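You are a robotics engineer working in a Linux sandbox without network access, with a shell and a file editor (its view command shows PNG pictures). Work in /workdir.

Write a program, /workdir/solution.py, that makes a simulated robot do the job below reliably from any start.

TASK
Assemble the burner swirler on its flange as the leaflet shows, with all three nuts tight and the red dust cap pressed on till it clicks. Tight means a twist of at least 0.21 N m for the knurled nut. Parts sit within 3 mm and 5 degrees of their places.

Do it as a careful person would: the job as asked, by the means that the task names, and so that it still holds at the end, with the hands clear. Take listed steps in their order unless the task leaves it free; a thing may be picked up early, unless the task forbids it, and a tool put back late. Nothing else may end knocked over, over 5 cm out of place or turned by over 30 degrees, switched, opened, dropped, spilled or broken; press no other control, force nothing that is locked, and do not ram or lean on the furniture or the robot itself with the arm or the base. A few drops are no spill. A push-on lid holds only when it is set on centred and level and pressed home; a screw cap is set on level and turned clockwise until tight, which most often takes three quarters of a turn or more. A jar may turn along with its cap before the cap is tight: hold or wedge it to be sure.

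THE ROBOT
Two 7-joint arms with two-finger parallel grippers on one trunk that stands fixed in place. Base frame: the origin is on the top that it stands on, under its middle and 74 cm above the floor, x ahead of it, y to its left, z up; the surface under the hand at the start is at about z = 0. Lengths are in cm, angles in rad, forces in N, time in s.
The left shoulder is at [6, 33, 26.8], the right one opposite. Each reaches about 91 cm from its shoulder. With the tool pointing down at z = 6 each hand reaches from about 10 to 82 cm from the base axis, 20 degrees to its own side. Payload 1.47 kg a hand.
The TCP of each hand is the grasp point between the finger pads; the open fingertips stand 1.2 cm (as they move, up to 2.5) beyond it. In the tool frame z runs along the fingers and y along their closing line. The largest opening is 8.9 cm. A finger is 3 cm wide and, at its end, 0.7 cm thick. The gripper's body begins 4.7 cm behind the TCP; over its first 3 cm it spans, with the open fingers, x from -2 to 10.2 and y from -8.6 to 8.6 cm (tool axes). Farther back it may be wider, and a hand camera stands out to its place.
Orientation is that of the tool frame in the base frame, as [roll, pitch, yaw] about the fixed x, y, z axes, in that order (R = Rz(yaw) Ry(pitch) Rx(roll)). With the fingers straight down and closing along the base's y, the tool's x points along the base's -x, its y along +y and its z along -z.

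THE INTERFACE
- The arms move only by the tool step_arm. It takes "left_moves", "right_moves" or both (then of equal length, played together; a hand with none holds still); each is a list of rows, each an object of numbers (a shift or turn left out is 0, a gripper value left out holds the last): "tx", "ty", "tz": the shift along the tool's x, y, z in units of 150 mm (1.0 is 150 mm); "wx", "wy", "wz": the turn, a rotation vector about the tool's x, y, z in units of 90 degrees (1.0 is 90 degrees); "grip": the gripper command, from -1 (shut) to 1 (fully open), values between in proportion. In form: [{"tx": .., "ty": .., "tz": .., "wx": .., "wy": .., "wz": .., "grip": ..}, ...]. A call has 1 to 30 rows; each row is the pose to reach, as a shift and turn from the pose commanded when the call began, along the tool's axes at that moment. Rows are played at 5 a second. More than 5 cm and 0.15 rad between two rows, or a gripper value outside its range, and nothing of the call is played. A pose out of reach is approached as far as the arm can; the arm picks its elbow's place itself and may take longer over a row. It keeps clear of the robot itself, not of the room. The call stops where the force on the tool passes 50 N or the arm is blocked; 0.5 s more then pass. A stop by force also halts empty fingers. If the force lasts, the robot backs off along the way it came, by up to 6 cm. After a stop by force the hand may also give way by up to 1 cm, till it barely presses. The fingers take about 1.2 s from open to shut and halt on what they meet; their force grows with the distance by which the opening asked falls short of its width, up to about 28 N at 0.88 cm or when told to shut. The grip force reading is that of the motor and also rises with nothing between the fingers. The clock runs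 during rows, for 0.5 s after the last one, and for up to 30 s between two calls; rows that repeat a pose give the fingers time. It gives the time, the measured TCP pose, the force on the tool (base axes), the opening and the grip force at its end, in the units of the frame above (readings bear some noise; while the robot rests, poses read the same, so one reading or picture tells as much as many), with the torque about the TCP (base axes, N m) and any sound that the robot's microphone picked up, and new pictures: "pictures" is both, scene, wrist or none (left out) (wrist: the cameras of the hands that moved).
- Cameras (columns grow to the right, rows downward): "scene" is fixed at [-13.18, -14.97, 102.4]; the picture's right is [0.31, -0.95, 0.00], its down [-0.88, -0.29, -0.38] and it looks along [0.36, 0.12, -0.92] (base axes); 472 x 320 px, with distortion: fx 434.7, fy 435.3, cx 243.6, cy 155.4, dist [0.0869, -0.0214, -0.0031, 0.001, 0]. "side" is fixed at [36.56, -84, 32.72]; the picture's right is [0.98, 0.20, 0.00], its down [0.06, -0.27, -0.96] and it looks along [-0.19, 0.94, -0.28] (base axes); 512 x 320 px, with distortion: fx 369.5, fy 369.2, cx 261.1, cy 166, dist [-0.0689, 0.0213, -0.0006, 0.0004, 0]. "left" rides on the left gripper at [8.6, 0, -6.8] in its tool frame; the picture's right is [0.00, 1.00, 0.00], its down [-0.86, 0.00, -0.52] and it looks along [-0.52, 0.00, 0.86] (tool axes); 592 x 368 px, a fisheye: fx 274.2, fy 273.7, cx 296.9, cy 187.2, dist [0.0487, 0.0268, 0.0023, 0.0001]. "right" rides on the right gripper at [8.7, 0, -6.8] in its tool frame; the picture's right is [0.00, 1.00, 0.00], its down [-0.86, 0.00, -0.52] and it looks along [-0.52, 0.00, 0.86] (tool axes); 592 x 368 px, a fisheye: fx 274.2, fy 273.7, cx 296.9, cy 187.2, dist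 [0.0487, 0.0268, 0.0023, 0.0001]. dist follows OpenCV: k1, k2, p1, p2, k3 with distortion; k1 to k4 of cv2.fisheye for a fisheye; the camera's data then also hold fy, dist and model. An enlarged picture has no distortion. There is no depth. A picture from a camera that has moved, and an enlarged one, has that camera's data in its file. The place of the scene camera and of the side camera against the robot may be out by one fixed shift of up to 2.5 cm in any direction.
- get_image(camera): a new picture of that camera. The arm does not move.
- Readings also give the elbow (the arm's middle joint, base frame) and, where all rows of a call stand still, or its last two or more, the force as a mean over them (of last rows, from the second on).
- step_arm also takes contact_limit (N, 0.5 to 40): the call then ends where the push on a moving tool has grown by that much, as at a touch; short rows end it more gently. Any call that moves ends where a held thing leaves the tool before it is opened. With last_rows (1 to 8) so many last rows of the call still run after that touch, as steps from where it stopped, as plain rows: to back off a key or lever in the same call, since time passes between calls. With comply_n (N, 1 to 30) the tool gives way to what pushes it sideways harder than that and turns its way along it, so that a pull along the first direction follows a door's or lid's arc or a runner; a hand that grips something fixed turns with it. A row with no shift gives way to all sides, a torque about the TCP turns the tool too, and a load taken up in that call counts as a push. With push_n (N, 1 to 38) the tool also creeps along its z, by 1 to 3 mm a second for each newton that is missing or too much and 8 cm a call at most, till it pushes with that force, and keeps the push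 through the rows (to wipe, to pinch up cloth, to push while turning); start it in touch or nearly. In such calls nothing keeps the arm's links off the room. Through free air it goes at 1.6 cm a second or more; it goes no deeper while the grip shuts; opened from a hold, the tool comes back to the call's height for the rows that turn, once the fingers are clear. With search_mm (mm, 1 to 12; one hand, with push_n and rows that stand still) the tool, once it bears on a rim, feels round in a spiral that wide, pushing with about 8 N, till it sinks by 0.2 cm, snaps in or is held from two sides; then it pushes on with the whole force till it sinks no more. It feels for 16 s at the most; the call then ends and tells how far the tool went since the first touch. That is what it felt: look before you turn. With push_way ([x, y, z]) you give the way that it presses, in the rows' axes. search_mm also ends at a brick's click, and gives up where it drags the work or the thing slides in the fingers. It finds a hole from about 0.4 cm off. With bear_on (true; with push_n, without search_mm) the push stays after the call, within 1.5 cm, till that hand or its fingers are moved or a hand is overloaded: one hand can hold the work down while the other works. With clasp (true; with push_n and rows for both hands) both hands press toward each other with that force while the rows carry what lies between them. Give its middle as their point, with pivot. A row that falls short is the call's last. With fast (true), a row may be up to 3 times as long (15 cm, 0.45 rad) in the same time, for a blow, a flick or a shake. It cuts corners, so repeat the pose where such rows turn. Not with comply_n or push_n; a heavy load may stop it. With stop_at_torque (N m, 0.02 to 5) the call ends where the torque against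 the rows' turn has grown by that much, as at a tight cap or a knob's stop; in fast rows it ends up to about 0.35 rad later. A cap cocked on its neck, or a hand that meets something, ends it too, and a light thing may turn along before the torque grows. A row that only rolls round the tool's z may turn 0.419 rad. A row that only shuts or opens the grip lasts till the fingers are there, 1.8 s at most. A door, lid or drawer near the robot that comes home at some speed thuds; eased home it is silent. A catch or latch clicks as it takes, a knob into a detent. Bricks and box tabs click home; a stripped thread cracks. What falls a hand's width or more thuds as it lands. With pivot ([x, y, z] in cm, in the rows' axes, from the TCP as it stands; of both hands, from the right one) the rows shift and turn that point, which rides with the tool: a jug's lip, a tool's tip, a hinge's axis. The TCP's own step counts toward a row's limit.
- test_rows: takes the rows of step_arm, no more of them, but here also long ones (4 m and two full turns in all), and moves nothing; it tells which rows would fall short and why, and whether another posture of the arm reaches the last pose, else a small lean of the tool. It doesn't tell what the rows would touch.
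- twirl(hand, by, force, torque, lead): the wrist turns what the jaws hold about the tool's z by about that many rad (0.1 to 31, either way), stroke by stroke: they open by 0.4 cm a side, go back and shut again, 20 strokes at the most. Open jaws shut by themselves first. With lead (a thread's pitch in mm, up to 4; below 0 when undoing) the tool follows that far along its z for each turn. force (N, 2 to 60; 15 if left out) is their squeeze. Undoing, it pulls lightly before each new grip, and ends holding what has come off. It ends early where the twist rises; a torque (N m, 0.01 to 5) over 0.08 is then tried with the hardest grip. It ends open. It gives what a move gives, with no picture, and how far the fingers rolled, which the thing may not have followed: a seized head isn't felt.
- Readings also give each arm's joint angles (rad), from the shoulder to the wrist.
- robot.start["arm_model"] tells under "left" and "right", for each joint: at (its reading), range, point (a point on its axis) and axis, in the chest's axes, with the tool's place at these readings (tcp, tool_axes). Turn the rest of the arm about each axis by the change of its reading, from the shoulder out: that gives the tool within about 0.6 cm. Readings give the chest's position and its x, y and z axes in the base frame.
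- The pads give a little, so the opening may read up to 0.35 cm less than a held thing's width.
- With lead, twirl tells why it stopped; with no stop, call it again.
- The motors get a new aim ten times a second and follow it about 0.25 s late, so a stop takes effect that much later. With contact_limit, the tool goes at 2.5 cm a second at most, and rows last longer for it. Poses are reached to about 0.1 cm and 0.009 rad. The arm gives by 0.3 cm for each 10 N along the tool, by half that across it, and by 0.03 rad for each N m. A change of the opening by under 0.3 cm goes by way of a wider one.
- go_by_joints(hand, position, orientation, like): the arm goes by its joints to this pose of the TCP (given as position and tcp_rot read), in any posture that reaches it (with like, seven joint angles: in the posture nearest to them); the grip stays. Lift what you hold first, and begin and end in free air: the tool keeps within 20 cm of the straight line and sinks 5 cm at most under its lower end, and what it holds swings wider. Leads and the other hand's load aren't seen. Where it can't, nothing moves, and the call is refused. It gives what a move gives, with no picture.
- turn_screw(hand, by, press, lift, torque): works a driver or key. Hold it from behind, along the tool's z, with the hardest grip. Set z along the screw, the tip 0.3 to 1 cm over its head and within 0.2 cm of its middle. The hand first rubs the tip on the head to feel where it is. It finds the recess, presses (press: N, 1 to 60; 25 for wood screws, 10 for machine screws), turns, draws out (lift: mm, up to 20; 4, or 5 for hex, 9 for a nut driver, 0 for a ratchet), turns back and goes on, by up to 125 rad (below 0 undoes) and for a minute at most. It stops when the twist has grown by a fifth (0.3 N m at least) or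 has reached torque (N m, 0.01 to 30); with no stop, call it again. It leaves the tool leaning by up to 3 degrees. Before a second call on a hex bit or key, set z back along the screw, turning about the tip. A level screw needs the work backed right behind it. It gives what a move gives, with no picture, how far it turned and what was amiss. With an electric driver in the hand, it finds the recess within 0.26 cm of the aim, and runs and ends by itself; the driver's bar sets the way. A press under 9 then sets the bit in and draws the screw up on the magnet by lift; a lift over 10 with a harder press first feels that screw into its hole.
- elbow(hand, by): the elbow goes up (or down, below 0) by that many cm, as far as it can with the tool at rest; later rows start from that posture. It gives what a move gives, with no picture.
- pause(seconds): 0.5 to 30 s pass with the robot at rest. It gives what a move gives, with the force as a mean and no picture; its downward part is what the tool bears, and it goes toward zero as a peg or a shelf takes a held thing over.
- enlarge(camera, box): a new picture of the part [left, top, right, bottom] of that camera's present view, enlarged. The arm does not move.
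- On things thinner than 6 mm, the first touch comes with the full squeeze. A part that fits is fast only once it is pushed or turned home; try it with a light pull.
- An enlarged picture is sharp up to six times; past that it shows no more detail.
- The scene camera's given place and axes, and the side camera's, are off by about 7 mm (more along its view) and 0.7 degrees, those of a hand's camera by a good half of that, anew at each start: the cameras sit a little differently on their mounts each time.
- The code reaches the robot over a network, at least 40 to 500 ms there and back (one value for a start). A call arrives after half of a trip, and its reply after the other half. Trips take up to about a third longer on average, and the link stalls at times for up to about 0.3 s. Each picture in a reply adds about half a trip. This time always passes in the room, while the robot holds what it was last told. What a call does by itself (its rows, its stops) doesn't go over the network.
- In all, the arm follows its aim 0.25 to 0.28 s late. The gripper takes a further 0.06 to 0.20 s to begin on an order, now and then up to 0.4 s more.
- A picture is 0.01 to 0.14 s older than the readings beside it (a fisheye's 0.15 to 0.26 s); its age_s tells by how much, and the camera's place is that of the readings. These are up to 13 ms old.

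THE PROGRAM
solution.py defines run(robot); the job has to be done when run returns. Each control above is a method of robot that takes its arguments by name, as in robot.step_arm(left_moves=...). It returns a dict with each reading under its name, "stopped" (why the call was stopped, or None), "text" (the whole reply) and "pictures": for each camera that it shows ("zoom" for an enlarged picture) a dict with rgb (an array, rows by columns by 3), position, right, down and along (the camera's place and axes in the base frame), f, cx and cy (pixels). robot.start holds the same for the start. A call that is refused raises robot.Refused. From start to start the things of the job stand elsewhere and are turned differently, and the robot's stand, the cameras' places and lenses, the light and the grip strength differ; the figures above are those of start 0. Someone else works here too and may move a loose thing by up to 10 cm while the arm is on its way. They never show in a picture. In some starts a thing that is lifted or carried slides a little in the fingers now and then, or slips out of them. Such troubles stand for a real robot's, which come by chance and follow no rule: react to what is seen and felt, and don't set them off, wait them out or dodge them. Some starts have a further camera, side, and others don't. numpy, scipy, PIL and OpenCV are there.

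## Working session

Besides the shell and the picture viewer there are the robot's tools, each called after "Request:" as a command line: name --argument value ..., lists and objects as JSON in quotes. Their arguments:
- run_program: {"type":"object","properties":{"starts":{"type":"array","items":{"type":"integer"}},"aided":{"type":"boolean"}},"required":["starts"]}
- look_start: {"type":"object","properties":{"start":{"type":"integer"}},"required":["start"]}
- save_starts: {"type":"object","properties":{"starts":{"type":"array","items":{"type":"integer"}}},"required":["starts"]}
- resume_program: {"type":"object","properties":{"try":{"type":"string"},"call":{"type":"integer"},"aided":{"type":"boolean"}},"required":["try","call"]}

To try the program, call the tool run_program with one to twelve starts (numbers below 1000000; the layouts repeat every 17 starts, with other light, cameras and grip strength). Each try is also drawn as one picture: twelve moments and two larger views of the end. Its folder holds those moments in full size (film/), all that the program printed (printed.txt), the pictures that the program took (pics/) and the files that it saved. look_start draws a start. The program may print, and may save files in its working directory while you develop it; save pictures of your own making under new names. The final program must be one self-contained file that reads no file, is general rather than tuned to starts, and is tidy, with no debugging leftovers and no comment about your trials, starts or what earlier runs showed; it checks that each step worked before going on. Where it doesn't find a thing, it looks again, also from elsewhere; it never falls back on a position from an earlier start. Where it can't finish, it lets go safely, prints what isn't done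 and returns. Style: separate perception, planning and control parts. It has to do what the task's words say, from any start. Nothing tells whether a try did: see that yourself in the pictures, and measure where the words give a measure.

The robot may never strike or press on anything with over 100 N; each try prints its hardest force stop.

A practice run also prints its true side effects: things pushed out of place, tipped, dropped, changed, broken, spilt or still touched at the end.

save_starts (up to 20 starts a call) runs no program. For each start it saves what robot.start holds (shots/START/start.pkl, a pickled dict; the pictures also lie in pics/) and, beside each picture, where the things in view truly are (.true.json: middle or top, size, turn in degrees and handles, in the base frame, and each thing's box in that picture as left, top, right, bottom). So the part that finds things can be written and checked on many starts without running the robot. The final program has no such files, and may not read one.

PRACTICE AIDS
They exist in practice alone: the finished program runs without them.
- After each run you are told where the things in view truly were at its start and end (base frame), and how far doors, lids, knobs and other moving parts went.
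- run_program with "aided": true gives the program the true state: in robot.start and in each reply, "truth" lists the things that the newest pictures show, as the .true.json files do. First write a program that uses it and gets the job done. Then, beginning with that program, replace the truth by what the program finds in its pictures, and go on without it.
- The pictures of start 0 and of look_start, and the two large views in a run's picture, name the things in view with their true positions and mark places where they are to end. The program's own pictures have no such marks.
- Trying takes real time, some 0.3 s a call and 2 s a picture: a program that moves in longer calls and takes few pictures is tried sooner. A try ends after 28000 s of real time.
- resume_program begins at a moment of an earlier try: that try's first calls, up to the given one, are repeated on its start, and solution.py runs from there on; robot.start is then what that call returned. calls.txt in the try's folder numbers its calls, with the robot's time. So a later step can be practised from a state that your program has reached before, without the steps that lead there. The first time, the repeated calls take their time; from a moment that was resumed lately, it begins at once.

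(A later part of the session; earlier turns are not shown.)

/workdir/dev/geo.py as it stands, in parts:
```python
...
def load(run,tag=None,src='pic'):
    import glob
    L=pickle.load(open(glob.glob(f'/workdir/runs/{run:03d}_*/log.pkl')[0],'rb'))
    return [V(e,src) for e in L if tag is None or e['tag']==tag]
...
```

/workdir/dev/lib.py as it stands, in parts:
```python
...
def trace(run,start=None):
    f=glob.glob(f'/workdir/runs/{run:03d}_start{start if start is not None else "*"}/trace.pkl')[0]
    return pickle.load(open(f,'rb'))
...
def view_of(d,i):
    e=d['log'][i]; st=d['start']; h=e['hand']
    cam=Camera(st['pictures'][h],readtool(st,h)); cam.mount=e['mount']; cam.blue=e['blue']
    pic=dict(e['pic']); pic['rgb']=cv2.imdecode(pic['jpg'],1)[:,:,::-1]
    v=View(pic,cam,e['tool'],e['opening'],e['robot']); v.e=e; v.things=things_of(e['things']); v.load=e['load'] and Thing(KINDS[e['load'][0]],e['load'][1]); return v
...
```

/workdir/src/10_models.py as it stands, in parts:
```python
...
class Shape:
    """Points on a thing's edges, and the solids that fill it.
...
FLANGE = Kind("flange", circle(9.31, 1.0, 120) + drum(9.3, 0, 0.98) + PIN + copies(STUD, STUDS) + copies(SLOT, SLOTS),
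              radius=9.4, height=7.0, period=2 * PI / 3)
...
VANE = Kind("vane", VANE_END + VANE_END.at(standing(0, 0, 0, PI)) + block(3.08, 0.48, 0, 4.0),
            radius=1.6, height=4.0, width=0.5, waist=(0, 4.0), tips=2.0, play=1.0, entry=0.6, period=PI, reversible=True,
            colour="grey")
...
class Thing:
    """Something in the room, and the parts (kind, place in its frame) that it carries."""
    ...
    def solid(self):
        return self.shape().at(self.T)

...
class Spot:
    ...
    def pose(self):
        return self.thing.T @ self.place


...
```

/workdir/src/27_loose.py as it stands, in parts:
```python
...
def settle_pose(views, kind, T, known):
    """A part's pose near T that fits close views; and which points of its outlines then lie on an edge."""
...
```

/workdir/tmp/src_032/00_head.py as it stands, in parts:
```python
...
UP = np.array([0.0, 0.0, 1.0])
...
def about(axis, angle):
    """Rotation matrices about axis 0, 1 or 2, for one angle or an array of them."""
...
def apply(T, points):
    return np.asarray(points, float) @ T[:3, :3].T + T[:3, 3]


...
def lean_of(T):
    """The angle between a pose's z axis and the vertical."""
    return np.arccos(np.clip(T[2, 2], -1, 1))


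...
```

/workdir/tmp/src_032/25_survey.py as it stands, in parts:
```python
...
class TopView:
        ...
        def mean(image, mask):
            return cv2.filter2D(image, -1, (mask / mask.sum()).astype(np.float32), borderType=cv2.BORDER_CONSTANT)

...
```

```bash
cd /workdir; cat src/20_perception.py; cat src/50_survey_moves.py
```

```text
# ======================================================================
# Perception, close up: a thing's pose from its edges
# ======================================================================

class Camera:
    """A hand's camera: its lens, and its pose in the tool's frame."""

    def __init__(self, picture, tool):
        axes = np.stack([picture["right"], picture["down"], picture["along"]], 1)
        self.mount = inverse(tool) @ pose(picture["position"], Rotation.from_matrix(axes).as_matrix())
        self.lens = Lens(picture)
        self.blue = None    # how blue the table looks to it


class Lens:
    def __init__(self, picture):
        self.focal = np.array([picture["f"], picture.get("fy", picture["f"])], float)
        self.middle = np.array([picture["cx"], picture["cy"]], float)
        self.size = np.array(picture["rgb"].shape[1::-1])
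        self.fisheye = picture["dist"] if picture.get("model") == "fisheye" else None

    def project(self, points):
        """The pixels of points in the camera's frame."""
        flat, depth = points[..., :2], points[..., 2:]
        if self.fisheye is None:
            return self.middle + self.focal * flat / np.maximum(depth, 1e-3)
        angle = np.arctan2(np.linalg.norm(flat, axis=-1, keepdims=True), depth)
        bent = angle * np.polyval([*self.fisheye[::-1], 1], angle ** 2)
        return self.middle + self.focal * unit(flat) * bent

    def shows(self, points, border=3):
        pixels = self.project(points)
        return (((pixels > border) & (pixels < self.size - 1 - border)).all(-1)
                & (points[..., 2] > 0.37 * np.linalg.norm(points, axis=-1)))


class View:
    """A picture from a hand's camera, the state of that hand, and balls that cover the robot."""

    def __init__(self, picture, camera, tool, opening, robot=None):
        self.camera, self.tool, self.opening, self.robot = camera, tool, opening, robot
        self.lens = Lens(picture)
        self.rgb = np.asarray(picture["rgb"], np.float32)
        self.pixels_per_mrad = self.lens.focal[0] / 1000
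        self.fingers = finger_shape(opening).at(tool)
        self.smoothed = {}

    def eye(self):
        return self.tool @ self.camera.mount

    def pixels(self, points):
        return self.lens.project(apply(inverse(self.eye()), points))

    def shows(self, points):
        return self.lens.shows(apply(inverse(self.eye()), points))

    def tones(self, blur):
        """The picture smoothed by blur pixels, on a scale that does justice to dark things."""
        if blur not in self.smoothed:
            self.smoothed[blur] = np.sqrt(cv2.GaussianBlur(self.rgb, (0, 0), blur) + 8)
        return self.smoothed[blur]

    def grain(self, blur):
        """The direction of the picture's edges, doubled; of length 1 at a clear edge."""
        dy, dx = np.gradient(self.tones(blur) * float(blur), axis=(0, 1))
        xx, yy, xy = (dx * dx).sum(2), (dy * dy).sum(2), (dx * dy).sum(2)
        energy = np.sqrt(xx + yy) + 1e-6
        return np.dstack([xx - yy, 2 * xy]) / (energy * (energy + 0.25))[..., None]


def doubled(directions):
    """Directions in a picture with their angle doubled, so that opposite ones are the same."""
    x, y = directions[..., 0], directions[..., 1]
    return np.stack([x * x - y * y, 2 * x * y], -1)


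def sample(image, pixels):
    flat = np.clip(pixels.reshape(-1, 2), -9, 9999).astype(np.float32)
    padded = np.vstack([flat, np.zeros((-len(flat) % 1024, 2), np.float32)]).reshape(-1, 1024, 2)
    values = cv2.remap(image, padded, None, cv2.INTER_LINEAR, borderMode=cv2.BORDER_REPLICATE)
    return values.reshape(-1, *image.shape[2:])[:len(flat)].reshape(pixels.shape[:-1] + image.shape[2:])


class Outline:
    """The edges of a shape that a view shows when the shape is near the pose T."""

    def __init__(self, view, shape, T, screens=None, focus=None):
        """screens: solids that may hide it; focus: the point in its frame round which edges count most."""
        world, eye = shape.at(T), view.eye()[:3, 3]
        seen = np.abs((world.edges[:, 2] * unit(eye - world.points)).sum(1)) < PI / FACETS
        seen[seen] = view.shows(world.points[seen])
        seen[seen] = ~(world + view.fingers + (screens or Shape())).hides(world.points[seen], eye)
        self.view, self.points, self.tangents = view, shape.points[seen], shape.edges[seen, 1]
        self.weights = np.ones(len(self.points))
        if focus is not None:
            self.weights = 0.1 + 1 / (1 + (np.linalg.norm(self.points - focus, axis=1) / 3) ** 4)

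    def project(self, to_camera):
        """Pixels and normals of the edge points, for one pose in the camera's frame or a stack of them."""
        R, p = np.swapaxes(to_camera[..., :3, :3], -1, -2), to_camera[..., None, :3, 3]
        pixels = self.view.lens.project(self.points @ R + p)
        along = unit(self.view.lens.project((self.points + 0.02 * self.tangents) @ R + p) - pixels)
        return pixels, along[..., ::-1] * [-1, 1]

    def scores(self, poses, tolerance):
        """How well the picture's edges run along the outline at each of poses, give or take tolerance cm."""
        view = self.view
        to_camera = inverse(view.eye()) @ poses
        pixels_per_cm = view.lens.focal[0] / np.linalg.norm(to_camera[:, :3, 3].mean(0))
        grain = view.grain(round(max(0.7, 0.6 * tolerance * pixels_per_cm), 1))
        scores = []
        for chunk in np.array_split(to_camera, 1 + len(poses) // 400):
            pixels, normals = self.project(chunk)
            scores.append((sample(grain, pixels) * doubled(normals)).sum(-1) @ self.weights / (self.weights.sum() + 1e-9))
        return np.concatenate(scores)

    def edges(self, to_camera, reach):
        """The strongest edge within reach mrad of each point: its pixel, the normal, whether there is one."""
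        pixels, normals = self.project(to_camera)
        reach = max(2.0, reach * self.view.pixels_per_mrad)
        steps = np.arange(-reach - 1, reach + 1.01, 0.5)
        tones = sample(self.view.tones(1.0), pixels[:, None] + normals[:, None] * steps[:, None])
        slope = np.linalg.norm(tones[:, 2:] - tones[:, :-2], axis=2)
        before, here, after = slope[:, :-2], slope[:, 1:-1], slope[:, 2:]
        merit = np.sqrt(here) * (here >= before) * (here >= after) * np.exp(-0.8 * (steps[2:-2] / reach) ** 2)
        rows, best = np.arange(len(pixels)), merit.argmax(1)
        a, b, c = before[rows, best], here[rows, best], after[rows, best]
        offset = steps[2:-2][best] + 0.25 * (a - c) / np.minimum(a - 2 * b + c, -1e-6)
        return pixels + normals * offset[:, None], normals, (merit.max(1) > 0) & (b > 0.1)


def align(outlines, to_camera, spread, reaches, start=0.0):
    """The numbers x, each about 0 give or take its spread, that lay the outlines on their pictures' edges.

    to_camera(x, outline) is the outline's pose in its camera's frame.
    Returns x, and for each outline which of its points then lie on an edge."""
    spread = np.array(spread, float)
    x = np.zeros(len(spread)) + start
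    weights = np.concatenate([outline.weights for outline in outlines])
    for reach in reaches:
        edges = [outline.edges(to_camera(x, outline), reach) for outline in outlines]
        found = np.concatenate([edge[2] for edge in edges])

        def misses(y):
            return np.concatenate([
                ((o.view.lens.project(apply(to_camera(y, o), o.points)) - pixels) * normals).sum(1) / o.view.pixels_per_mrad
                for o, (pixels, normals, _) in zip(outlines, edges)])

        slopes = np.stack([misses(x + d) - misses(x) for d in np.diag(spread * 1e-3)], 1) * 1e3
        for _ in range(4):
            miss = misses(x)
            trust = 0.1 * weights * found / (1 + (miss / max(1.0, reach / 4)) ** 2)
            x -= spread * np.linalg.solve(slopes.T @ (trust[:, None] * slopes) + np.eye(len(x)),
                                          slopes.T @ (trust * miss) + x / spread)
    hits = np.split(found & (np.abs(misses(x)) < 3.5), np.cumsum([len(o.points) for o in outlines])[:-1])
    return x, hits


def span(reach, step):
    count = int(np.ceil(reach / step))
    return np.arange(-count, count + 1) * step


def locate(view, shape, T, reach, turn=0.0, screens=None, focus=None):
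    """The pose of a shape, shifted level by reach cm and turned by turn rad at most from T; and the share of its edges seen."""
    size = np.linalg.norm(shape.points[:, :2], axis=1).max()
    turns = turn > 0
    while True:
        outline = Outline(view, shape, T, screens, focus)
        if len(outline.points) < 12:
            return T, 0.0
        if reach < 0.15:
            break
        step = min(0.3, max(0.08, reach / 6))
        poses = np.array([slid(T, dx, dy, yaw) for dx in span(reach, step)
                          for dy in span(reach, step) for yaw in span(turn, 1.5 * step / size)])
        T = poses[outline.scores(poses, step).argmax()]
        reach, turn = 1.2 * step, min(turn, 1.8 * step / size)

    def placed(x):
        return slid(T, x[0], x[1], x[2] * turns)

    to_camera = inverse(view.eye())
    x, (hits,) = align([outline], lambda x, _: to_camera @ placed(x), (0.3, 0.3, 0.05), (12, 8, 5, 4))
    return placed(x), np.average(hits, weights=outline.weights)


def locate_freely(view, shape, T, heights, play, screens=None):
    """Like locate, for a part whose height may be off T's by anything within heights.

    It is expected to have shifted level by about play cm, and to have tipped by half as many rad."""
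    across = view.tool[:3, 1]
    pivot = standing(*apply(T, shape.points).mean(0), np.arctan2(-across[0], across[1]))
    spread = np.array([play, play, 0.5, play / 2, play / 2, 0.02])

    def placed(x):
        return pivot @ twist(x) @ inverse(pivot) @ T

    grid = np.array([(dx, 0, dz, 0, pitch, 0) for dx in span(0.4, 0.1) for dz in np.arange(*heights, 0.1)
                     for pitch in span(0.3, 0.05)])
    scores = Outline(view, shape, T, screens).scores(np.array([placed(x) for x in grid]), 0.1)
    merits = scores / max(scores.max(), 0.01) - 0.02 * np.linalg.norm(grid / spread, axis=1)
    to_camera, fits = inverse(view.eye()), []
    for start in (np.zeros(6), *grid[np.argsort(-merits)[:4]]):
        x, (hits,) = align([Outline(view, shape, placed(start), screens)], lambda x, _: to_camera @ placed(x),
                           spread, (12, 8, 5, 4), start)
        fits.append((hits.mean() - 0.03 * np.linalg.norm(x / spread), placed(x), hits.mean()))
    return max(fits, key=lambda fit: fit[0])[1:]


def calibrate(camera, views, kind, T, reach):
    """Corrects the camera's mount from views of one thing; returns that thing's pose and the share of edges seen."""
    shape, spread = kind.shape, np.array([0.5] * 3 + [0.01] * 3 + [1, 1, 0.05])
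    T = max((locate(view, shape, T, reach, kind.period / 2) for view in views[:3]), key=lambda fit: fit[1])[0]

    def shown(view):
        """The pixels of the thing as one view shows it."""
        near, to_camera = locate(view, shape, T, 1.6 * reach, 0.04)[0], inverse(view.eye())
        x, _ = align([Outline(view, shape, near)], lambda x, _: to_camera @ near @ twist(x),
                     [0.5, 0.5, 1, 0.01, 0.01, 0.03], (25, 16, 10, 7, 5))
        return view.pixels(apply(near @ twist(x), shape.points))

    def placed(x):
        return slid(T, *x[6:])

    def in_camera(x, view):
        return inverse(view.tool @ camera.mount @ twist(x[:6])) @ placed(x)

    def misses(x):
        return np.concatenate([x / spread] + [(view.lens.project(apply(in_camera(x, view), shape.points)) - pixels)[::10].ravel() / 4
                                              for view, pixels in zip(views, seen)])

    seen = [shown(view) for view in views]
    x = least_squares(misses, np.zeros(9), loss="cauchy", x_scale=spread).x
    x, hits = align([Outline(view, shape, placed(x)) for view in views], lambda x, outline: in_camera(x, outline.view),
                    spread, (16, 10, 7, 5, 4, 4), x)
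    camera.mount = camera.mount @ twist(x[:6])
    return placed(x), np.concatenate(hits).mean()


# ======================================================================
# Control: looking round
# ======================================================================

# Places close to the robot and high over the table from which each hand looks first, and its turns there.
LOOKOUTS = {"right": ((18, -14, 36), (135, 45, -45, -135)), "left": ((30, 30, 36), (-135, -45, 45, 135))}


def frame_round(T, radius, height):
    return apply(T, (circle(radius, 0, 12) + circle(radius, height, 12)).points)


def draw_in(hand):
    """Lifts the hand and brings it toward its shoulder, which is safe before anything is known of the room."""
    foot = hand.arm.shoulder * [1, 1, 0]
    out = (hand.aim[:3, 3] - foot) * [1, 1, 0]
    hand.move(raised(hand.aim, 36 - hand.aim[2, 3]), 4.5)
    hand.move(moved(hand.aim, -out * max(0, 1 - 30 / np.linalg.norm(out))), 4.5)


def circle_round(hand, position, turns, points=None):
    """Views from one place, with the camera turned by each of turns (degrees) from the way the arm reaches."""
    azimuth = np.arctan2(*(position - hand.arm.shoulder)[1::-1])
    return [hand.look(points) for turn in turns if hand.visit(pose(position, pointing_down(azimuth + np.radians(turn))))]


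def look_round(rig):
    views = []
    for hand in rig.hands[::-1]:
        own = [] if hand.load else circle_round(hand, np.array(LOOKOUTS[hand.name][0], float), LOOKOUTS[hand.name][1])
        hand.camera.blue = hand.camera.blue or table_blueness(own)
        views += own
    return views


def calibrate_hand(hand, flange):
    """Finds how the hand's camera sits on its mount, from views of the flange."""
    frame = apply(flange.T, (circle(10.4, 0) + circle(9.2, 7)).points)
    views = circle_round(hand, flange.T[:3, 3] + 30 * UP, (-120, 0, 120), frame)
    views += circle_round(hand, flange.T[:3, 3] + 16 * UP, (135, 45, -45, -135), frame)
    if len(views) < 3:
        raise Failed(f"the {hand.name} hand cannot look at the flange from enough sides")
    for reach in (1.8, 0.3):
        flange.T, quality = calibrate(hand.camera, views, FLANGE, flange.T, reach)
    if quality < 0.7:
        raise Failed(f"the {hand.name} camera does not show the flange clearly")


def look_further(rig, views, count):
    """Adds up to count views of those parts of the table that the views so far show poorly."""
    room = rig.room
    screens = sum((foot.solid() for foot in rig.feet), room.fixtures)
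    for _ in range(count):
        points, lacking = TopView(views, room.table, room.size, 0.6, room.fixtures).wanting(screens)
        ranked = [(gain, T, hand) for hand in rig.hands if not hand.load
                  for gain, T in rank_viewpoints(hand.camera, hand.arm, points, lacking, screens) if gain > 25]
        for _, T, hand in sorted(ranked, key=lambda entry: -entry[0]):
            if hand.visit(T):
                views.append(hand.look())
                break
        else:
            return


def survey(rig):
    """Maps the room, calibrates both cameras and finds the things of the job."""
    for hand in rig.hands:
        draw_in(hand)
    views = look_round(rig)
    rig.room, top = map_room(views, rig.feet, KIT[:1])
    if not rig.room.things:
        raise Failed("the flange was not found")
    flange = rig.room.things[0]
    for hand in rig.hands:
        calibrate_hand(hand, flange)
    rig.room, top = map_room(views, rig.feet, [], [flange])
    look_further(rig, views, 5)
    rig.room, top = map_room(views, rig.feet, KIT[1:], [flange])
    for cover in rig.room.of_kind(COVER):
        top.orient(cover)
    for rack in rig.room.of_kind(RACK):
        take_stock(rig, rack)


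def views_round(rig, point, distance, frame=None):
    """Views of a point from up to four sides, with the TCP about that far from it."""
    hands = sorted((hand for hand in rig.hands if not hand.load), key=lambda hand: np.linalg.norm(point - hand.arm.shoulder))
    views = []
    for sector in np.radians([135, 45, -45, -135]):
        options = []
        for order, hand in enumerate(hands):
            azimuth = np.arctan2(*(point - hand.arm.shoulder)[1::-1])
            planner = hand.planner(8.9)
            for turn, tilt, extra in product((0, 0.5, -0.5), (0, -0.3, -0.55), (0, 7)):
                R = pointing_down(azimuth + sector + turn, tilt)
                T = pose(point - (distance + extra) * R[:, 2], R)
                reach = planner.in_sight(point, (T @ hand.camera.mount)[:3, 3]) and planner.reach([T], hand.joints())
                if reach:
                    options.append((reach.cost + 3 * order + abs(turn) - 4 * tilt + 0.3 * extra, T, hand))
        for _, T, hand in sorted(options, key=lambda option: option[0])[:4]:
            if hand.visit(T):
                if hand.opening() < 8:
                    hand.grip(8.9)
                views.append(hand.look(frame))
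                break
    return views


def take_stock(rig, rack):
    """Sees from all round how the holder stands, and which of its pockets hold a vane."""
    views = views_round(rig, rack.middle(), 18, frame_round(rack.T, RACK.radius + 1, RACK.height))
    if not views:
        raise Failed("no hand can look at the vane holder")
    rack.T, pockets = filled_pockets(views, rack.T)
    rack.carries = [(VANE, pocket) for pocket in pockets]


def known_shape(rig):
    return sum((thing.solid() for thing in rig.room.things + rig.feet), Shape())


def examine(rig, kind, middle):
    """Looks closely for a part that the room does not list, within a few cm of a point; returns it as it lies, or None."""
    size = kind.size()
    views = views_round(rig, middle, 9 + 1.8 * size, frame_round(pose(middle - 1.5 * UP), size + 2.8, 3))
    if len(views) < 2:
        return None
    seats = [raised(seat.pose(), height) for seat in rig.room.free_seats(kind) if apart(seat.pose(), pose(middle)) < size + 1.5
             for height in (-0.8, 0, 0.8)]
    T, quality = locate_anyhow(views, kind, middle, 2.2 + 0.25 * size, known_shape(rig), seats)
    return Thing(kind, come_to_rest(kind, T)) if quality > 0.82 else None


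def search(rig, thing):
    """Corrects the pose of a thing that the room does not list: looks round where it was, and then all over the table."""
    room, kind, near, views, tried = rig.room, thing.kind, thing.middle(), [], []
    for look in (lambda: views.extend(views_round(rig, near * [1, 1, 0], 24)),
                 lambda: views.extend(look_round(rig)), lambda: look_further(rig, views, 5)):
        look()
        if not views:
            continue
        top = TopView(views, room.table, room.size, 0.3, room.fixtures)
        upright = [] if kind is VANE else top.find(kind, 1, room.things + rig.feet)
        if kind in (FLANGE, RACK):
            if upright:
                thing.T = upright[0].T if kind.oblong else pose(upright[0].T[:3, 3], thing.T[:3, :3])
                return take_stock(rig, thing) if kind is RACK else top.orient(thing)
            continue
        below = [Thing(kind, seat.pose()) for seat in room.free_seats(kind) if apart(seat.pose(), pose(near)) < 1.5]
        places = chain((other.middle() for other in upright + below), likely_places(views, room, kind, known_shape(rig), near))
        for place in islice((place for place in places if all(np.linalg.norm(place - other) > 1.5 for other in tried)), 5):
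            tried.append(place)
            if found := examine(rig, kind, place):
                thing.T = found.T
                return
    raise Failed(f"the {kind.name} was not found")


def find_again(rig, thing):
    """Finds a thing that is no longer where it was."""
    rig.room.things.remove(thing)
    try:
        search(rig, thing)
    finally:
        rig.room.things.append(thing)
```

```bash
cd /workdir; cat > dev/t_doubt.py <<'EOF'
exec(open('/workdir/dev/lib.py').read())
run=int(sys.argv[1])
for s in sys.argv[2:]:
    d=trace(run,int(s)); L=d['log']
    idx=[i for i,e in enumerate(L) if e['by'][:2]==['views_round','check_vanes']]
    groups=[]
    for i in idx:
        if groups and groups[-1][-1]==i-1: groups[-1].append(i)
        else: groups.append([i])
    for g in groups:
        V=[view_of(d,i) for i in g]; fl=[t for t in V[0].things if t.kind is FLANGE][0]
        known=Shape.join([t.solid() for t in V[0].things]) if hasattr(Shape,'join') else fl.solid()
        tr=[t for i in g for t in L[i]['truth'] or [] if 'swirl' in t['name']]
        row=[]
        for kind,place in fl.carries:
            if kind is VANE:
                T,h=settle_pose(V,VANE,fl.T@place,known); c=apply(fl.T@place,VANE.height/2*UP)
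                t=min(tr,key=lambda t:np.linalg.norm(c-t['centre']))
                tl=t.get('tilt',0) if np.linalg.norm(c-t['centre'])<0.8 else -1
                row.append('%s%.1f/%.2f/%d'%('*%d*'%tl if tl else '',np.degrees(lean_of(T)),h.mean(),len(h)))
        print(s,g,[V[0].e['hand']],len(fl.carries),' '.join(row))
EOF
export OMP_NUM_THREADS=1; grep -n "def known_shape" -A6 src/*.py; (python3 dev/t_doubt.py 33 17 19 24 26 29 > tmp/d1.txt 2>&1 &  python3 dev/t_doubt.py 33 31 33 37 42 47 > tmp/d2.txt 2>&1; wait); cat tmp/d1.txt tmp/d2.txt
```

```text
src/50_survey_moves.py:120:def known_shape(rig):
src/50_survey_moves.py-121-    return sum((thing.solid() for thing in rig.room.things + rig.feet), Shape())
src/50_survey_moves.py-122-
src/50_survey_moves.py-123-
src/50_survey_moves.py-124-def examine(rig, kind, middle):
src/50_survey_moves.py-125-    """Looks closely for a part that the room does not list, within a few cm of a point; returns it as it lies, or None."""
src/50_survey_moves.py-126-    size = kind.size()
17 [118, 119, 120, 121] ['left'] 9 *8*2.9/0.58/145 1.0/0.94/127 0.6/0.94/170 2.7/0.90/147 0.4/0.97/133 *9*2.3/0.76/124 1.0/0.94/173 0.5/0.93/178 0.9/0.91/189
17 [142, 143, 144, 145] ['left'] 10 1.3/0.96/188 0.3/0.95/227 0.5/0.96/233 *9*2.1/0.75/129 0.8/0.92/179 1.1/0.94/211 1.0/0.92/193 0.4/0.94/211 2.2/0.92/188
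17 [152, 153, 154, 155] ['left'] 11 1.3/0.92/139 0.7/0.96/199 0.5/0.99/155 *9*2.4/0.77/125 0.8/0.97/176 1.2/0.95/188 1.0/0.94/188 0.6/0.98/232 2.9/0.90/156
19 [91, 92, 93, 94] ['left'] 9 *9*4.1/0.75/135 1.2/0.92/236 0.0/0.93/222 0.8/0.94/237 *9*1.1/0.77/141 2.0/0.97/198 *9*0.6/0.65/164 1.4/0.94/223 *9*4.3/0.64/176
19 [119, 120, 121, 122] ['left'] 9 1.3/0.92/236 0.2/0.93/236 0.4/0.96/221 *9*2.5/0.82/152 0.3/0.97/228 *9*2.4/0.64/160 0.5/0.92/210 *9*3.7/0.56/213 0.6/0.95/183
19 [149, 150, 151, 152] ['left'] 10 0.4/0.94/172 2.1/0.94/195 1.6/0.88/240 *9*1.7/0.87/134 1.2/0.93/206 2.1/0.95/213 1.1/0.93/183 0.7/0.98/166 1.0/0.89/168
19 [159, 160, 161, 162] ['left'] 11 1.4/0.90/232 0.8/0.92/196 0.8/0.91/210 *9*0.8/0.84/146 0.6/0.96/163 0.7/0.88/199 0.9/0.92/170 2.4/0.96/199 0.9/0.89/158
24 [99, 100, 101, 102] ['left'] 9 0.6/0.90/226 *9*1.5/0.62/234 1.1/0.92/207 2.0/0.95/187 0.5/0.94/188 *9*4.7/0.48/221 *9*1.1/0.54/154 1.0/0.85/220 0.6/0.87/223
24 [139, 140, 141, 142] ['left'] 10 0.1/0.93/235 1.3/0.92/225 1.8/0.92/232 0.7/0.91/218 0.9/0.89/230 0.6/0.93/198 1.3/0.93/238 0.4/0.92/216 0.9/0.93/231
24 [149, 150, 151, 152] ['left'] 11 1.0/0.94/180 1.8/0.91/230 1.4/0.95/221 2.3/0.94/210 1.2/0.94/137 0.6/0.91/181 0.6/0.93/183 0.8/0.89/218 0.8/0.96/186
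26 [91, 92, 93, 94] ['left'] 9 0.5/0.96/161 0.7/0.90/182 1.1/0.87/175 *9*7.0/0.60/173 1.8/0.93/176 0.2/0.98/148 0.8/0.98/132 *9*1.6/0.71/139 *9*3.2/0.71/157
26 [121, 122, 123, 124] ['left'] 10 0.8/0.97/197 0.9/0.97/160 0.6/0.89/192 0.5/0.96/195 1.5/0.92/224 1.1/0.98/224 *9*1.6/0.70/166 2.2/0.91/198 0.6/0.95/201
26 [141, 142, 143, 144] ['left'] 11 0.5/0.98/128 1.7/0.98/129 0.3/0.86/176 0.4/0.93/203 1.6/0.94/218 1.0/0.95/174 1.3/0.91/181 0.6/0.90/145 0.8/0.94/182
29 [91, 92, 93, 94] ['left'] 9 *8*1.5/0.57/245 0.4/0.98/241 0.4/0.97/187 1.7/0.95/221 1.1/0.96/156 2.3/0.93/140 0.2/0.97/146 *9*3.8/0.55/201 *9*0.3/0.75/154
29 [129, 130, 131, 132] ['left'] 9 1.0/0.99/168 1.1/0.95/230 1.8/0.94/200 1.4/0.93/162 0.7/0.94/177 0.6/0.96/162 1.1/0.95/177 2.5/0.96/188 1.0/0.94/172
29 [139, 140, 141, 142] ['left'] 10 1.0/0.96/228 2.3/0.94/219 2.1/0.94/233 1.0/0.98/234 0.5/0.96/206 1.1/0.94/165 1.1/0.96/197 2.0/0.96/198 0.5/0.92/200
29 [149, 150, 151, 152] ['left'] 11 0.7/0.96/235 0.5/0.94/231 1.6/0.98/226 0.5/0.98/229 0.4/0.98/225 0.2/0.97/189 1.0/0.94/190 2.3/0.97/202 0.7/0.96/185
31 [91, 92, 93, 94] ['left'] 9 0.4/0.95/181 *9*5.3/0.68/188 *9*2.1/0.52/162 1.2/0.95/231 0.5/0.96/233 2.0/0.94/187 *9*3.9/0.69/176 0.5/0.94/174 1.4/0.95/173
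31 [131, 132, 133, 134] ['left'] 10 0.3/0.93/227 1.2/0.93/236 0.3/0.94/234 2.0/0.91/191 1.1/0.95/218 0.5/0.94/210 0.6/0.88/191 1.0/0.92/238 1.6/0.95/241
31 [141, 142, 143, 144] ['left'] 11 0.6/0.96/171 0.5/0.95/232 0.5/0.93/214 2.5/0.89/228 0.7/0.93/219 0.6/0.94/229 0.6/0.93/193 0.8/0.96/196 1.5/0.96/231
33 [127, 128, 129, 130] ['left'] 9 *9*5.5/0.60/204 0.4/0.93/162 1.2/0.90/185 0.4/0.93/151 3.0/0.92/139 0.4/0.97/158 0.5/0.91/156 *9*2.2/0.56/226 *9*2.6/0.73/159
33 [161, 162, 163, 164] ['left'] 10 0.5/0.95/132 1.1/0.91/209 1.1/0.90/143 1.2/0.91/192 1.7/0.97/188 *9*2.6/0.68/148 0.5/0.95/167 2.3/0.89/214 1.0/0.92/166
33 [288, 289, 290, 291] ['left'] 10 0.7/0.93/149 0.6/0.86/151 0.8/0.91/221 1.5/0.93/196 1.6/0.97/204 0.3/0.88/159 2.4/0.88/216 *9*1.8/0.59/236 1.0/0.95/170
33 [308, 309, 310, 311] ['left'] 11 1.2/0.93/189 1.4/0.91/176 0.3/0.88/201 1.5/0.92/227 2.7/0.96/213 0.4/0.97/222 1.9/0.93/220 0.4/0.94/179 1.5/0.95/174
37 [91, 92, 93, 94] ['left'] 9 *9*3.1/0.73/136 1.8/0.90/165 0.7/0.89/196 0.8/0.94/191 *9*0.8/0.68/187 1.0/0.94/166 1.6/0.97/144 0.4/0.99/182 *9*4.7/0.67/155
37 [119, 120, 121, 122] ['left'] 9 1.7/0.90/184 0.7/0.88/220 1.6/0.91/218 *9*1.9/0.64/238 0.8/0.90/189 1.6/0.94/159 0.6/0.99/163 *9*2.8/0.69/151 1.1/0.92/162
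37 [139, 140, 141, 142] ['left'] 10 3.0/0.92/237 0.6/0.92/178 2.2/0.94/186 1.6/0.95/228 1.2/0.95/188 1.0/0.98/195 *9*5.1/0.58/203 0.4/0.94/198 1.4/0.95/201
37 [163, 164, 165, 166] ['left'] 11 0.7/0.92/177 0.2/0.95/191 0.9/0.91/187 0.5/0.94/143 0.9/0.98/174 0.9/0.94/205 0.6/0.91/181 0.7/0.93/151 0.5/0.98/121
42 [91, 92, 93, 94] ['left'] 9 *9*4.9/0.56/231 *7*3.0/0.52/157 1.4/0.95/179 0.3/0.87/155 *9*2.6/0.59/129 2.7/0.91/136 1.0/0.97/143 1.2/0.91/173 *9*0.6/0.68/146
42 [141, 142, 143, 144] ['left'] 10 0.6/0.96/214 0.8/0.88/201 2.0/0.92/147 0.6/0.94/182 1.0/0.88/169 2.3/0.89/205 0.4/0.91/234 0.8/0.93/160 0.8/0.93/197
42 [151, 152, 153, 154] ['left'] 11 0.7/0.94/182 0.1/0.91/181 0.6/0.94/176 1.8/0.95/190 0.6/0.88/170 0.5/0.94/193 0.9/0.94/204 0.2/0.94/176 0.8/0.88/170
47 [91, 92, 93, 94] ['left'] 9 *9*2.8/0.61/189 0.6/0.92/236 0.8/0.94/158 0.9/0.93/185 0.8/0.92/224 0.2/0.97/229 0.5/0.97/203 1.5/0.92/171 *9*0.7/0.72/160
47 [111, 112, 113, 114] ['left'] 10 1.0/0.86/169 1.9/0.94/155 1.0/0.96/219 1.2/0.91/197 0.1/0.93/229 2.0/0.93/203 0.8/0.90/173 *9*1.7/0.73/150 1.1/0.90/145
47 [149, 150, 151, 152] ['left'] 10 0.4/0.95/177 0.8/0.91/192 0.1/0.96/156 1.1/0.91/157 0.3/0.95/193 1.1/0.96/179 2.2/0.92/162 0.7/0.93/168 0.4/0.94/184
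47 [164, 165, 166, 167] ['left'] 10 0.6/0.93/202 0.5/0.92/232 1.3/0.94/220 1.2/0.92/236 0.5/0.95/229 0.2/0.97/194 1.5/0.90/206 0.4/0.89/229 1.6/0.91/243
47 [176, 177, 178, 179] ['left'] 10 0.6/0.92/236 0.5/0.89/231 1.2/0.98/213 0.8/0.93/217 1.4/0.93/232 0.8/0.97/175 1.6/0.90/206 0.8/0.92/186 1.1/0.93/196
47 [191, 192, 193, 194] ['left'] 10 1.0/0.91/249 1.0/0.92/236 0.8/0.91/220 1.0/0.93/228 0.3/0.93/240 1.5/0.97/180 0.5/0.90/205 0.3/0.94/229 0.9/0.94/237
47 [206, 207, 208, 209] ['left'] 10 0.6/0.93/177 0.9/0.92/223 0.8/0.92/184 0.6/0.90/212 0.5/0.93/229 0.5/0.97/179 0.7/0.86/206 0.4/0.86/197 0.5/0.96/209
47 [218, 219, 220, 221] ['left'] 10 0.1/0.95/182 0.2/0.93/219 1.1/0.92/213 0.5/0.96/222 0.3/0.91/229 0.5/0.95/172 0.7/0.86/194 0.8/0.93/165 0.8/0.96/183
47 [228, 229, 230, 231] ['left'] 11 0.4/0.93/225 2.0/0.94/196 0.9/0.95/240 0.7/0.94/234 1.4/0.96/208 0.5/0.94/164 1.2/0.91/243 0.4/0.87/220 0.6/0.94/226
```

```bash
cd /workdir; cat > dev/t_doubt.py <<'EOF'
exec(open('/workdir/dev/lib.py').read())
run=int(sys.argv[1]); out=[]
for s in sys.argv[2:]:
    d=trace(run,int(s)); L=d['log']
    idx=[i for i,e in enumerate(L) if e['by'][:2]==['views_round','check_vanes']]
    groups=[]
    for i in idx:
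        if groups and groups[-1][-1]==i-1: groups[-1].append(i)
        else: groups.append([i])
    for g in groups:
        V=[view_of(d,i) for i in g]; fl=[t for t in V[0].things if t.kind is FLANGE][0]
        known=fl.solid()
        tr=[t for i in g for t in L[i]['truth'] or [] if 'swirl' in t['name']]
        for kind,place in fl.carries:
            if kind is VANE:
                c=apply(fl.T@place,VANE.height/2*UP)
                t=min(tr,key=lambda t:np.linalg.norm(c-t['centre']))
                tl=t.get('tilt',0) if np.linalg.norm(c-t['centre'])<0.8 else -1
                others=Thing(FLANGE,fl.T,[(k,p) for k,p in fl.carries if p is not place]).solid()
                row=[]
                t0=time.time()
                for lean in (0,-0.15,0.15):
                    T,h=settle_pose(V,VANE,fl.T@place@pose([0,0,0],about(0,lean)),others)
                    row.append((np.degrees(lean_of(T)),h.mean(),len(h),h.sum()))
                out.append((s,g[0],tl,row,time.time()-t0))
pickle.dump(out,open('/workdir/tmp/doubt_%s.pkl'%sys.argv[2],'wb'))
EOF
export OMP_NUM_THREADS=1; grep -n "SLOTS\|^VANE" -A1 src/10_models.py | head -30; (python3 dev/t_doubt.py 33 17 19 24 26 29 31 > tmp/d1.txt 2>&1 &  python3 dev/t_doubt.py 33 33 37 42 47 > tmp/d2.txt 2>&1; wait); cat tmp/d1.txt tmp/d2.txt
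cat > dev/t_doubt2.py <<'EOF'
import pickle,glob,numpy as np
R=[r for f in glob.glob('/workdir/tmp/doubt_*.pkl') for r in pickle.load(open(f,'rb'))]
print(len(R),np.mean([r[4] for r in R]))
for s,g,tl,row,_ in R:
    best=max(row,key=lambda x:x[1])
    if tl or best[0]>2.9 or best[1]<0.86: print(s,g,tl,' | '.join('%.1f %.2f %d'%x[:3] for x in row))
EOF
python3 dev/t_doubt2.py
```

```text
162:SLOTS = around(5.2, 60, 9, 1.0, turn=40)
163-STUDS = around(8.0, 90, 3, 0.0)
--
169:FLANGE = Kind("flange", circle(9.31, 1.0, 120) + drum(9.3, 0, 0.98) + PIN + copies(STUD, STUDS) + copies(SLOT, SLOTS),
170-              radius=9.4, height=7.0, period=2 * PI / 3)
--
173:VANE_END = (line((1.53, -0.17, 4), (1.53, 0.17, 4), 0.04) + line((1.6, -0.17, 3.92), (1.6, 0.17, 3.92), 0.08)
174-            + line((1.57, -0.17, 0), (1.57, 0.17, 0), 0.03)
--
177:VANE = Kind("vane", VANE_END + VANE_END.at(standing(0, 0, 0, PI)) + block(3.08, 0.48, 0, 4.0),
178-            radius=1.6, height=4.0, width=0.5, waist=(0, 4.0), tips=2.0, play=1.0, entry=0.6, period=PI, reversible=True,
--
207:STEPS = {VANE: SLOTS, CONE: [standing(0, 0, 1.0)], NOZZLE: [standing(0, 0, 3.0)], COVER: [standing(0, 0, 4.95)],
208-         NUT: [raised(T, 6.45) for T in STUDS], RING: [standing(0, 0, 5.4)], CAP: [standing(0, 0, 7.8)]}
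360 0.19718916217486063
17 118 8 2.7 0.56 237 | 7.2 0.91 235 | 10.6 0.48 235
17 118 9 1.6 0.67 237 | 12.9 0.45 249 | 8.7 0.94 236
17 142 9 1.6 0.70 237 | 10.6 0.45 249 | 9.4 0.95 244
17 152 9 2.1 0.65 238 | 9.9 0.44 249 | 9.5 0.94 245
19 91 9 4.2 0.62 237 | 9.1 0.95 242 | 11.3 0.49 237
19 91 9 0.8 0.75 237 | 5.0 0.51 243 | 9.4 0.96 247
19 91 9 0.8 0.63 238 | 8.7 0.93 243 | 4.6 0.45 249
19 91 9 4.3 0.58 237 | 9.0 0.93 242 | 10.3 0.50 229
19 119 9 2.2 0.75 237 | 3.6 0.49 251 | 9.4 0.97 247
19 119 9 2.0 0.57 237 | 8.8 0.93 243 | 6.3 0.49 256
19 119 9 3.8 0.55 237 | 9.4 0.93 242 | 9.8 0.50 231
19 149 9 1.4 0.76 237 | 4.7 0.49 242 | 9.8 0.96 248
19 159 9 0.9 0.74 237 | 4.7 0.52 260 | 8.7 0.97 246
24 99 9 1.6 0.60 242 | 3.4 0.48 266 | 8.6 0.93 243
24 99 9 5.1 0.48 245 | 11.7 0.46 238 | 8.6 0.89 243
24 99 9 2.1 0.55 238 | 8.4 0.88 240 | 14.5 0.54 226
26 91 9 7.0 0.49 232 | 8.9 0.88 237 | 8.9 0.45 244
26 91 9 1.7 0.67 237 | 6.5 0.48 235 | 9.7 0.95 238
26 91 9 3.1 0.61 237 | 9.1 0.97 242 | 9.8 0.56 237
26 121 9 0.6 0.66 237 | 1.0 0.45 249 | 9.4 0.96 245
29 91 8 1.6 0.57 250 | 7.7 0.95 246 | 12.0 0.42 232
29 91 9 3.5 0.57 242 | 16.8 0.43 231 | 8.8 0.96 239
29 91 9 1.3 0.66 238 | 6.4 0.45 243 | 9.4 0.96 252
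31 91 9 5.1 0.61 238 | 12.7 0.40 236 | 9.2 0.92 244
31 91 9 1.5 0.54 240 | 9.1 0.96 241 | 10.8 0.40 242
31 91 9 4.1 0.64 236 | 9.7 0.98 244 | 14.3 0.54 242
33 127 9 4.7 0.60 243 | 9.0 0.96 238 | 7.6 0.46 248
33 127 9 1.3 0.56 239 | 6.9 0.57 281 | 8.9 0.93 239
33 127 9 2.4 0.62 232 | 14.1 0.42 231 | 9.2 0.90 242
33 161 9 2.5 0.64 232 | 11.4 0.53 233 | 8.4 0.95 237
33 288 9 1.4 0.56 243 | 2.6 0.49 258 | 9.0 0.94 243
37 91 9 3.3 0.54 233 | 8.8 0.87 240 | 9.1 0.60 224
37 91 9 1.4 0.63 238 | 1.0 0.53 269 | 8.2 0.95 244
37 91 9 4.3 0.59 236 | 9.0 0.94 245 | 8.7 0.52 241
37 119 9 1.9 0.64 246 | 2.3 0.55 269 | 8.2 0.95 244
37 119 9 4.2 0.59 236 | 9.4 0.96 244 | 8.1 0.51 245
37 139 0 3.3 0.91 244 | 8.6 0.57 236 | 6.7 0.61 244
37 139 9 5.3 0.54 241 | 9.2 0.93 244 | 11.9 0.51 240
42 91 9 5.1 0.57 251 | 9.1 0.94 242 | 11.9 0.47 238
42 91 7 3.7 0.55 237 | 7.0 0.91 243 | 3.8 0.42 237
42 91 9 0.6 0.61 237 | 9.9 0.47 236 | 9.0 0.89 239
42 91 0 0.7 0.86 236 | 8.9 0.54 240 | 9.8 0.63 242
42 91 9 1.0 0.58 237 | 4.6 0.50 237 | 8.7 0.91 238
42 141 0 0.7 0.84 237 | 7.9 0.54 237 | 5.2 0.55 236
42 151 0 0.5 0.84 236 | 8.4 0.57 240 | 10.8 0.60 239
42 151 0 0.2 0.83 237 | 9.8 0.55 233 | 6.0 0.53 232
47 91 9 2.6 0.62 239 | 9.2 0.93 242 | 5.9 0.56 245
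47 91 9 0.6 0.68 237 | 4.5 0.47 243 | 8.9 0.93 246
47 111 9 1.1 0.65 237 | 6.4 0.47 243 | 9.2 0.96 246
47 149 0 1.4 0.85 239 | 0.6 0.62 243 | 12.1 0.68 238
```

```bash
cd /workdir; for s in 19 37 29; do echo "#### $s"; grep -n "EXAMINED\|FAILED\|shut\|HEARD\|SEARCH\|FOUND\|== " runs/033_start$s/trace.txt | awk -F: '{print}' | sed -n '19,200p' | cut -c1-190 | grep -v "shut 0.4\|shut 0.3\|shut 0.5" | head -34; done
```

```text
#### 19
170: 659.4   EXAMINED vane #[95, 96, 97, 98] near [28.58 24.34  3.  ] q=0.91 at [28.52 24.09  3.01] lean 10 truth [28.5 24.1  3. ] 9
175: 711.0   EXAMINED vane #[101, 102, 103, 104] near [28.58 24.34  3.  ] q=0.89 at [28.5  24.04  3.  ] lean 10 truth [28.5 24.1  3. ] 9
176: 711.0 FAILED-RAISED the vane does not sit in its place ['__init__', 'check_seated', 'check_vanes', 'check_vanes']
177: 711.0 == vane NONE
178: 711.0 == regrasp vane: left at [28.61 24.34  1.03] lean 9 pitch 10 heading 160 w 0.5 cost 1.0 call 445
185: 757.4 == set down: left at [17.4 64.4  0. ] lean 0 pitch 10 heading -59 cost 1.7 call 458
188: 793.6   EXAMINED vane #[109, 110, 111, 112] near [17.4 64.4  2. ] q=0.95 at [17.43 64.42  1.99] lean 1 truth [17.4 64.4  2. ] 0
189: 793.6 == vane: left at [17.43 64.42  0.  ] lean 0 pitch -0 heading -60 cost 1.0 call 478
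204: 889.6   EXAMINED vane #[123, 124, 125, 126] near [36.29 19.58  3.  ] q=0.96 at [36.11 19.79  3.  ] lean 9 truth [36.1 19.8  3. ] 9
210: 943.8   EXAMINED vane #[129, 130, 131, 132] near [36.29 19.58  3.  ] q=0.95 at [36.29 19.56  2.98] lean 1 truth [36.3 19.6  3. ] 0
211: 979.0   EXAMINED vane #[133, 134, 135, 136] near [32.12 24.81  3.  ] q=0.96 at [31.9  24.68  2.96] lean 10 truth [31.9 24.7  3. ] 9
217:1033.8   EXAMINED vane #[139, 140, 141, 142] near [32.12 24.81  3.  ] q=0.97 at [32.12 24.79  2.96] lean 0 truth [32.1 24.8  3. ] 0
218:1033.8 == hub cone: left at [ 4.8 45.2  0. ] lean 0 pitch -20 heading 90 cost 4.7 call 593
223:1066.3   shut 3.35 24.8
235:1114.7 == nozzle: left at [20.7 77.3  0. ] lean 0 pitch -20 heading -90 cost 1.2 call 636
240:1131.9   shut 1.98 24.8
250:1175.2 == cover: left at [22.31 -2.53  0.  ] lean 0 pitch 0 heading -102 cost 2.2 call 676
255:1191.1   shut 4.42 24.7
#### 37
169: 771.1   EXAMINED vane #[95, 96, 97, 98] near [29.75 20.99  3.  ] q=0.92 at [29.53 20.78  2.99] lean 9 truth [29.5 20.8  3. ] 9
174: 828.5   EXAMINED vane #[101, 102, 103, 104] near [29.75 20.99  3.  ] q=0.95 at [29.53 20.8   2.96] lean 9 truth [29.5 20.8  3. ] 9
175: 828.5 FAILED-RAISED the vane does not sit in its place ['__init__', 'check_seated', 'check_vanes', 'check_vanes']
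176: 828.5 == vane NONE
177: 828.5 == regrasp vane: left at [29.74 21.03  0.98] lean 9 pitch 10 heading 139 w 0.5 cost 1.5 call 443
184: 877.1 == set down: left at [23.4 -7.   0. ] lean 0 pitch 10 heading 152 cost 0.8 call 456
187: 915.6   EXAMINED vane #[109, 110, 111, 112] near [23.4 -7.   2. ] q=0.87 at [23.34 -6.97  1.95] lean 1 truth [23.3 -7.   2. ] 0
188: 915.6 == vane: right at [23.34 -6.97  0.  ] lean 0 pitch 0 heading -28 cost 0.8 call 477
205:1028.0   EXAMINED vane #[123, 124, 125, 126] near [29.26 10.75  3.  ] q=0.93 at [29.19 10.66  2.98] lean 10 truth [29.2 10.6  3. ] 9
211:1085.7   EXAMINED vane #[129, 130, 131, 132] near [29.26 10.75  3.  ] q=0.93 at [29.37 10.8   2.99] lean 1 truth [29.4 10.8  3. ] 0
212:1085.7 == hub cone: left at [37.2 59.6  0. ] lean 0 pitch 0 heading -90 cost 2.3 call 561
217:1117.6   shut 3.35 28.0
229:1195.7   EXAMINED vane #[143, 144, 145, 146] near [26.64 19.42  3.  ] q=0.95 at [26.62 19.31  2.98] lean 1 truth [26.6 19.3  3. ] 0
230:1230.8   EXAMINED vane #[147, 148, 149, 150] near [33.27 20.27  3.  ] q=0.95 at [32.97 20.24  3.01] lean 10 truth [32.9 20.2  3. ] 9
236:1289.0   EXAMINED vane #[153, 154, 155, 156] near [33.27 20.27  3.  ] q=0.94 at [33.21 20.26  2.99] lean 0 truth [33.2 20.3  3. ] 0
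237:1289.0 == nozzle: left at [16.8 29.   0. ] lean 0 pitch -28 heading -0 cost 3.3 call 653
242:1324.5   shut 1.95 27.9
253:1388.0 == cover: left at [43.61 -8.68  0.  ] lean 0 pitch 0 heading -122 cost 0.8 call 695
258:1406.2   shut 4.4 27.7
#### 29
174: 681.4   EXAMINED vane #[95, 96, 97, 98] near [19.49  8.22  3.  ] q=0.93 at [19.68  8.03  2.97] lean 8 truth [19.7  8.   3. ] 8
180: 733.5   EXAMINED vane #[101, 102, 103, 104] near [19.49  8.22  3.  ] q=0.97 at [19.47  8.14  3.04] lean 0 truth [19.5  8.1  3. ] 0
181: 769.4   EXAMINED vane #[105, 106, 107, 108] near [21.68 14.56  3.  ] q=0.95 at [21.74 14.71  2.98] lean 10 truth [21.7 14.7  3. ] 9
186: 819.4   EXAMINED vane #[111, 112, 113, 114] near [21.68 14.56  3.  ] q=0.97 at [21.75 14.72  2.97] lean 10 truth [21.7 14.7  3. ] 9
187: 819.4 FAILED-RAISED the vane does not sit in its place ['__init__', 'check_seated', 'check_vanes', 'check_vanes']
188: 819.4 == vane NONE
189: 819.4 == regrasp vane: left at [21.64 14.4   1.  ] lean 10 pitch 25 heading 157 w 0.5 cost 1.3 call 495
196: 865.9 == set down: left at [15.6 56.6  0. ] lean 0 pitch 25 heading -27 cost 1.8 call 508
199: 900.8   EXAMINED vane #[119, 120, 121, 122] near [15.6 56.6  2. ] q=0.94 at [15.66 56.64  2.01] lean 0 truth [15.7 56.6  2. ] 0
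200: 900.8 == vane: left at [15.66 56.64  0.  ] lean 0 pitch 0 heading -27 cost 2.4 call 528
217: 975.5 == hub cone: left at [26.4 61.7  0. ] lean 0 pitch 0 heading -135 cost 2.2 call 568
222: 994.0   shut 3.35 27.6
232:1037.7 == nozzle: left at [33.9 26.   0. ] lean 0 pitch 0 heading -158 cost 1.5 call 608
237:1050.4   shut 2.01 27.9
247:1091.3 == cover: right at [ 38.31 -30.53   0.  ] lean 0 pitch 0 heading 3 cost 0.8 call 646
252:1108.5   shut 4.42 28.0
```

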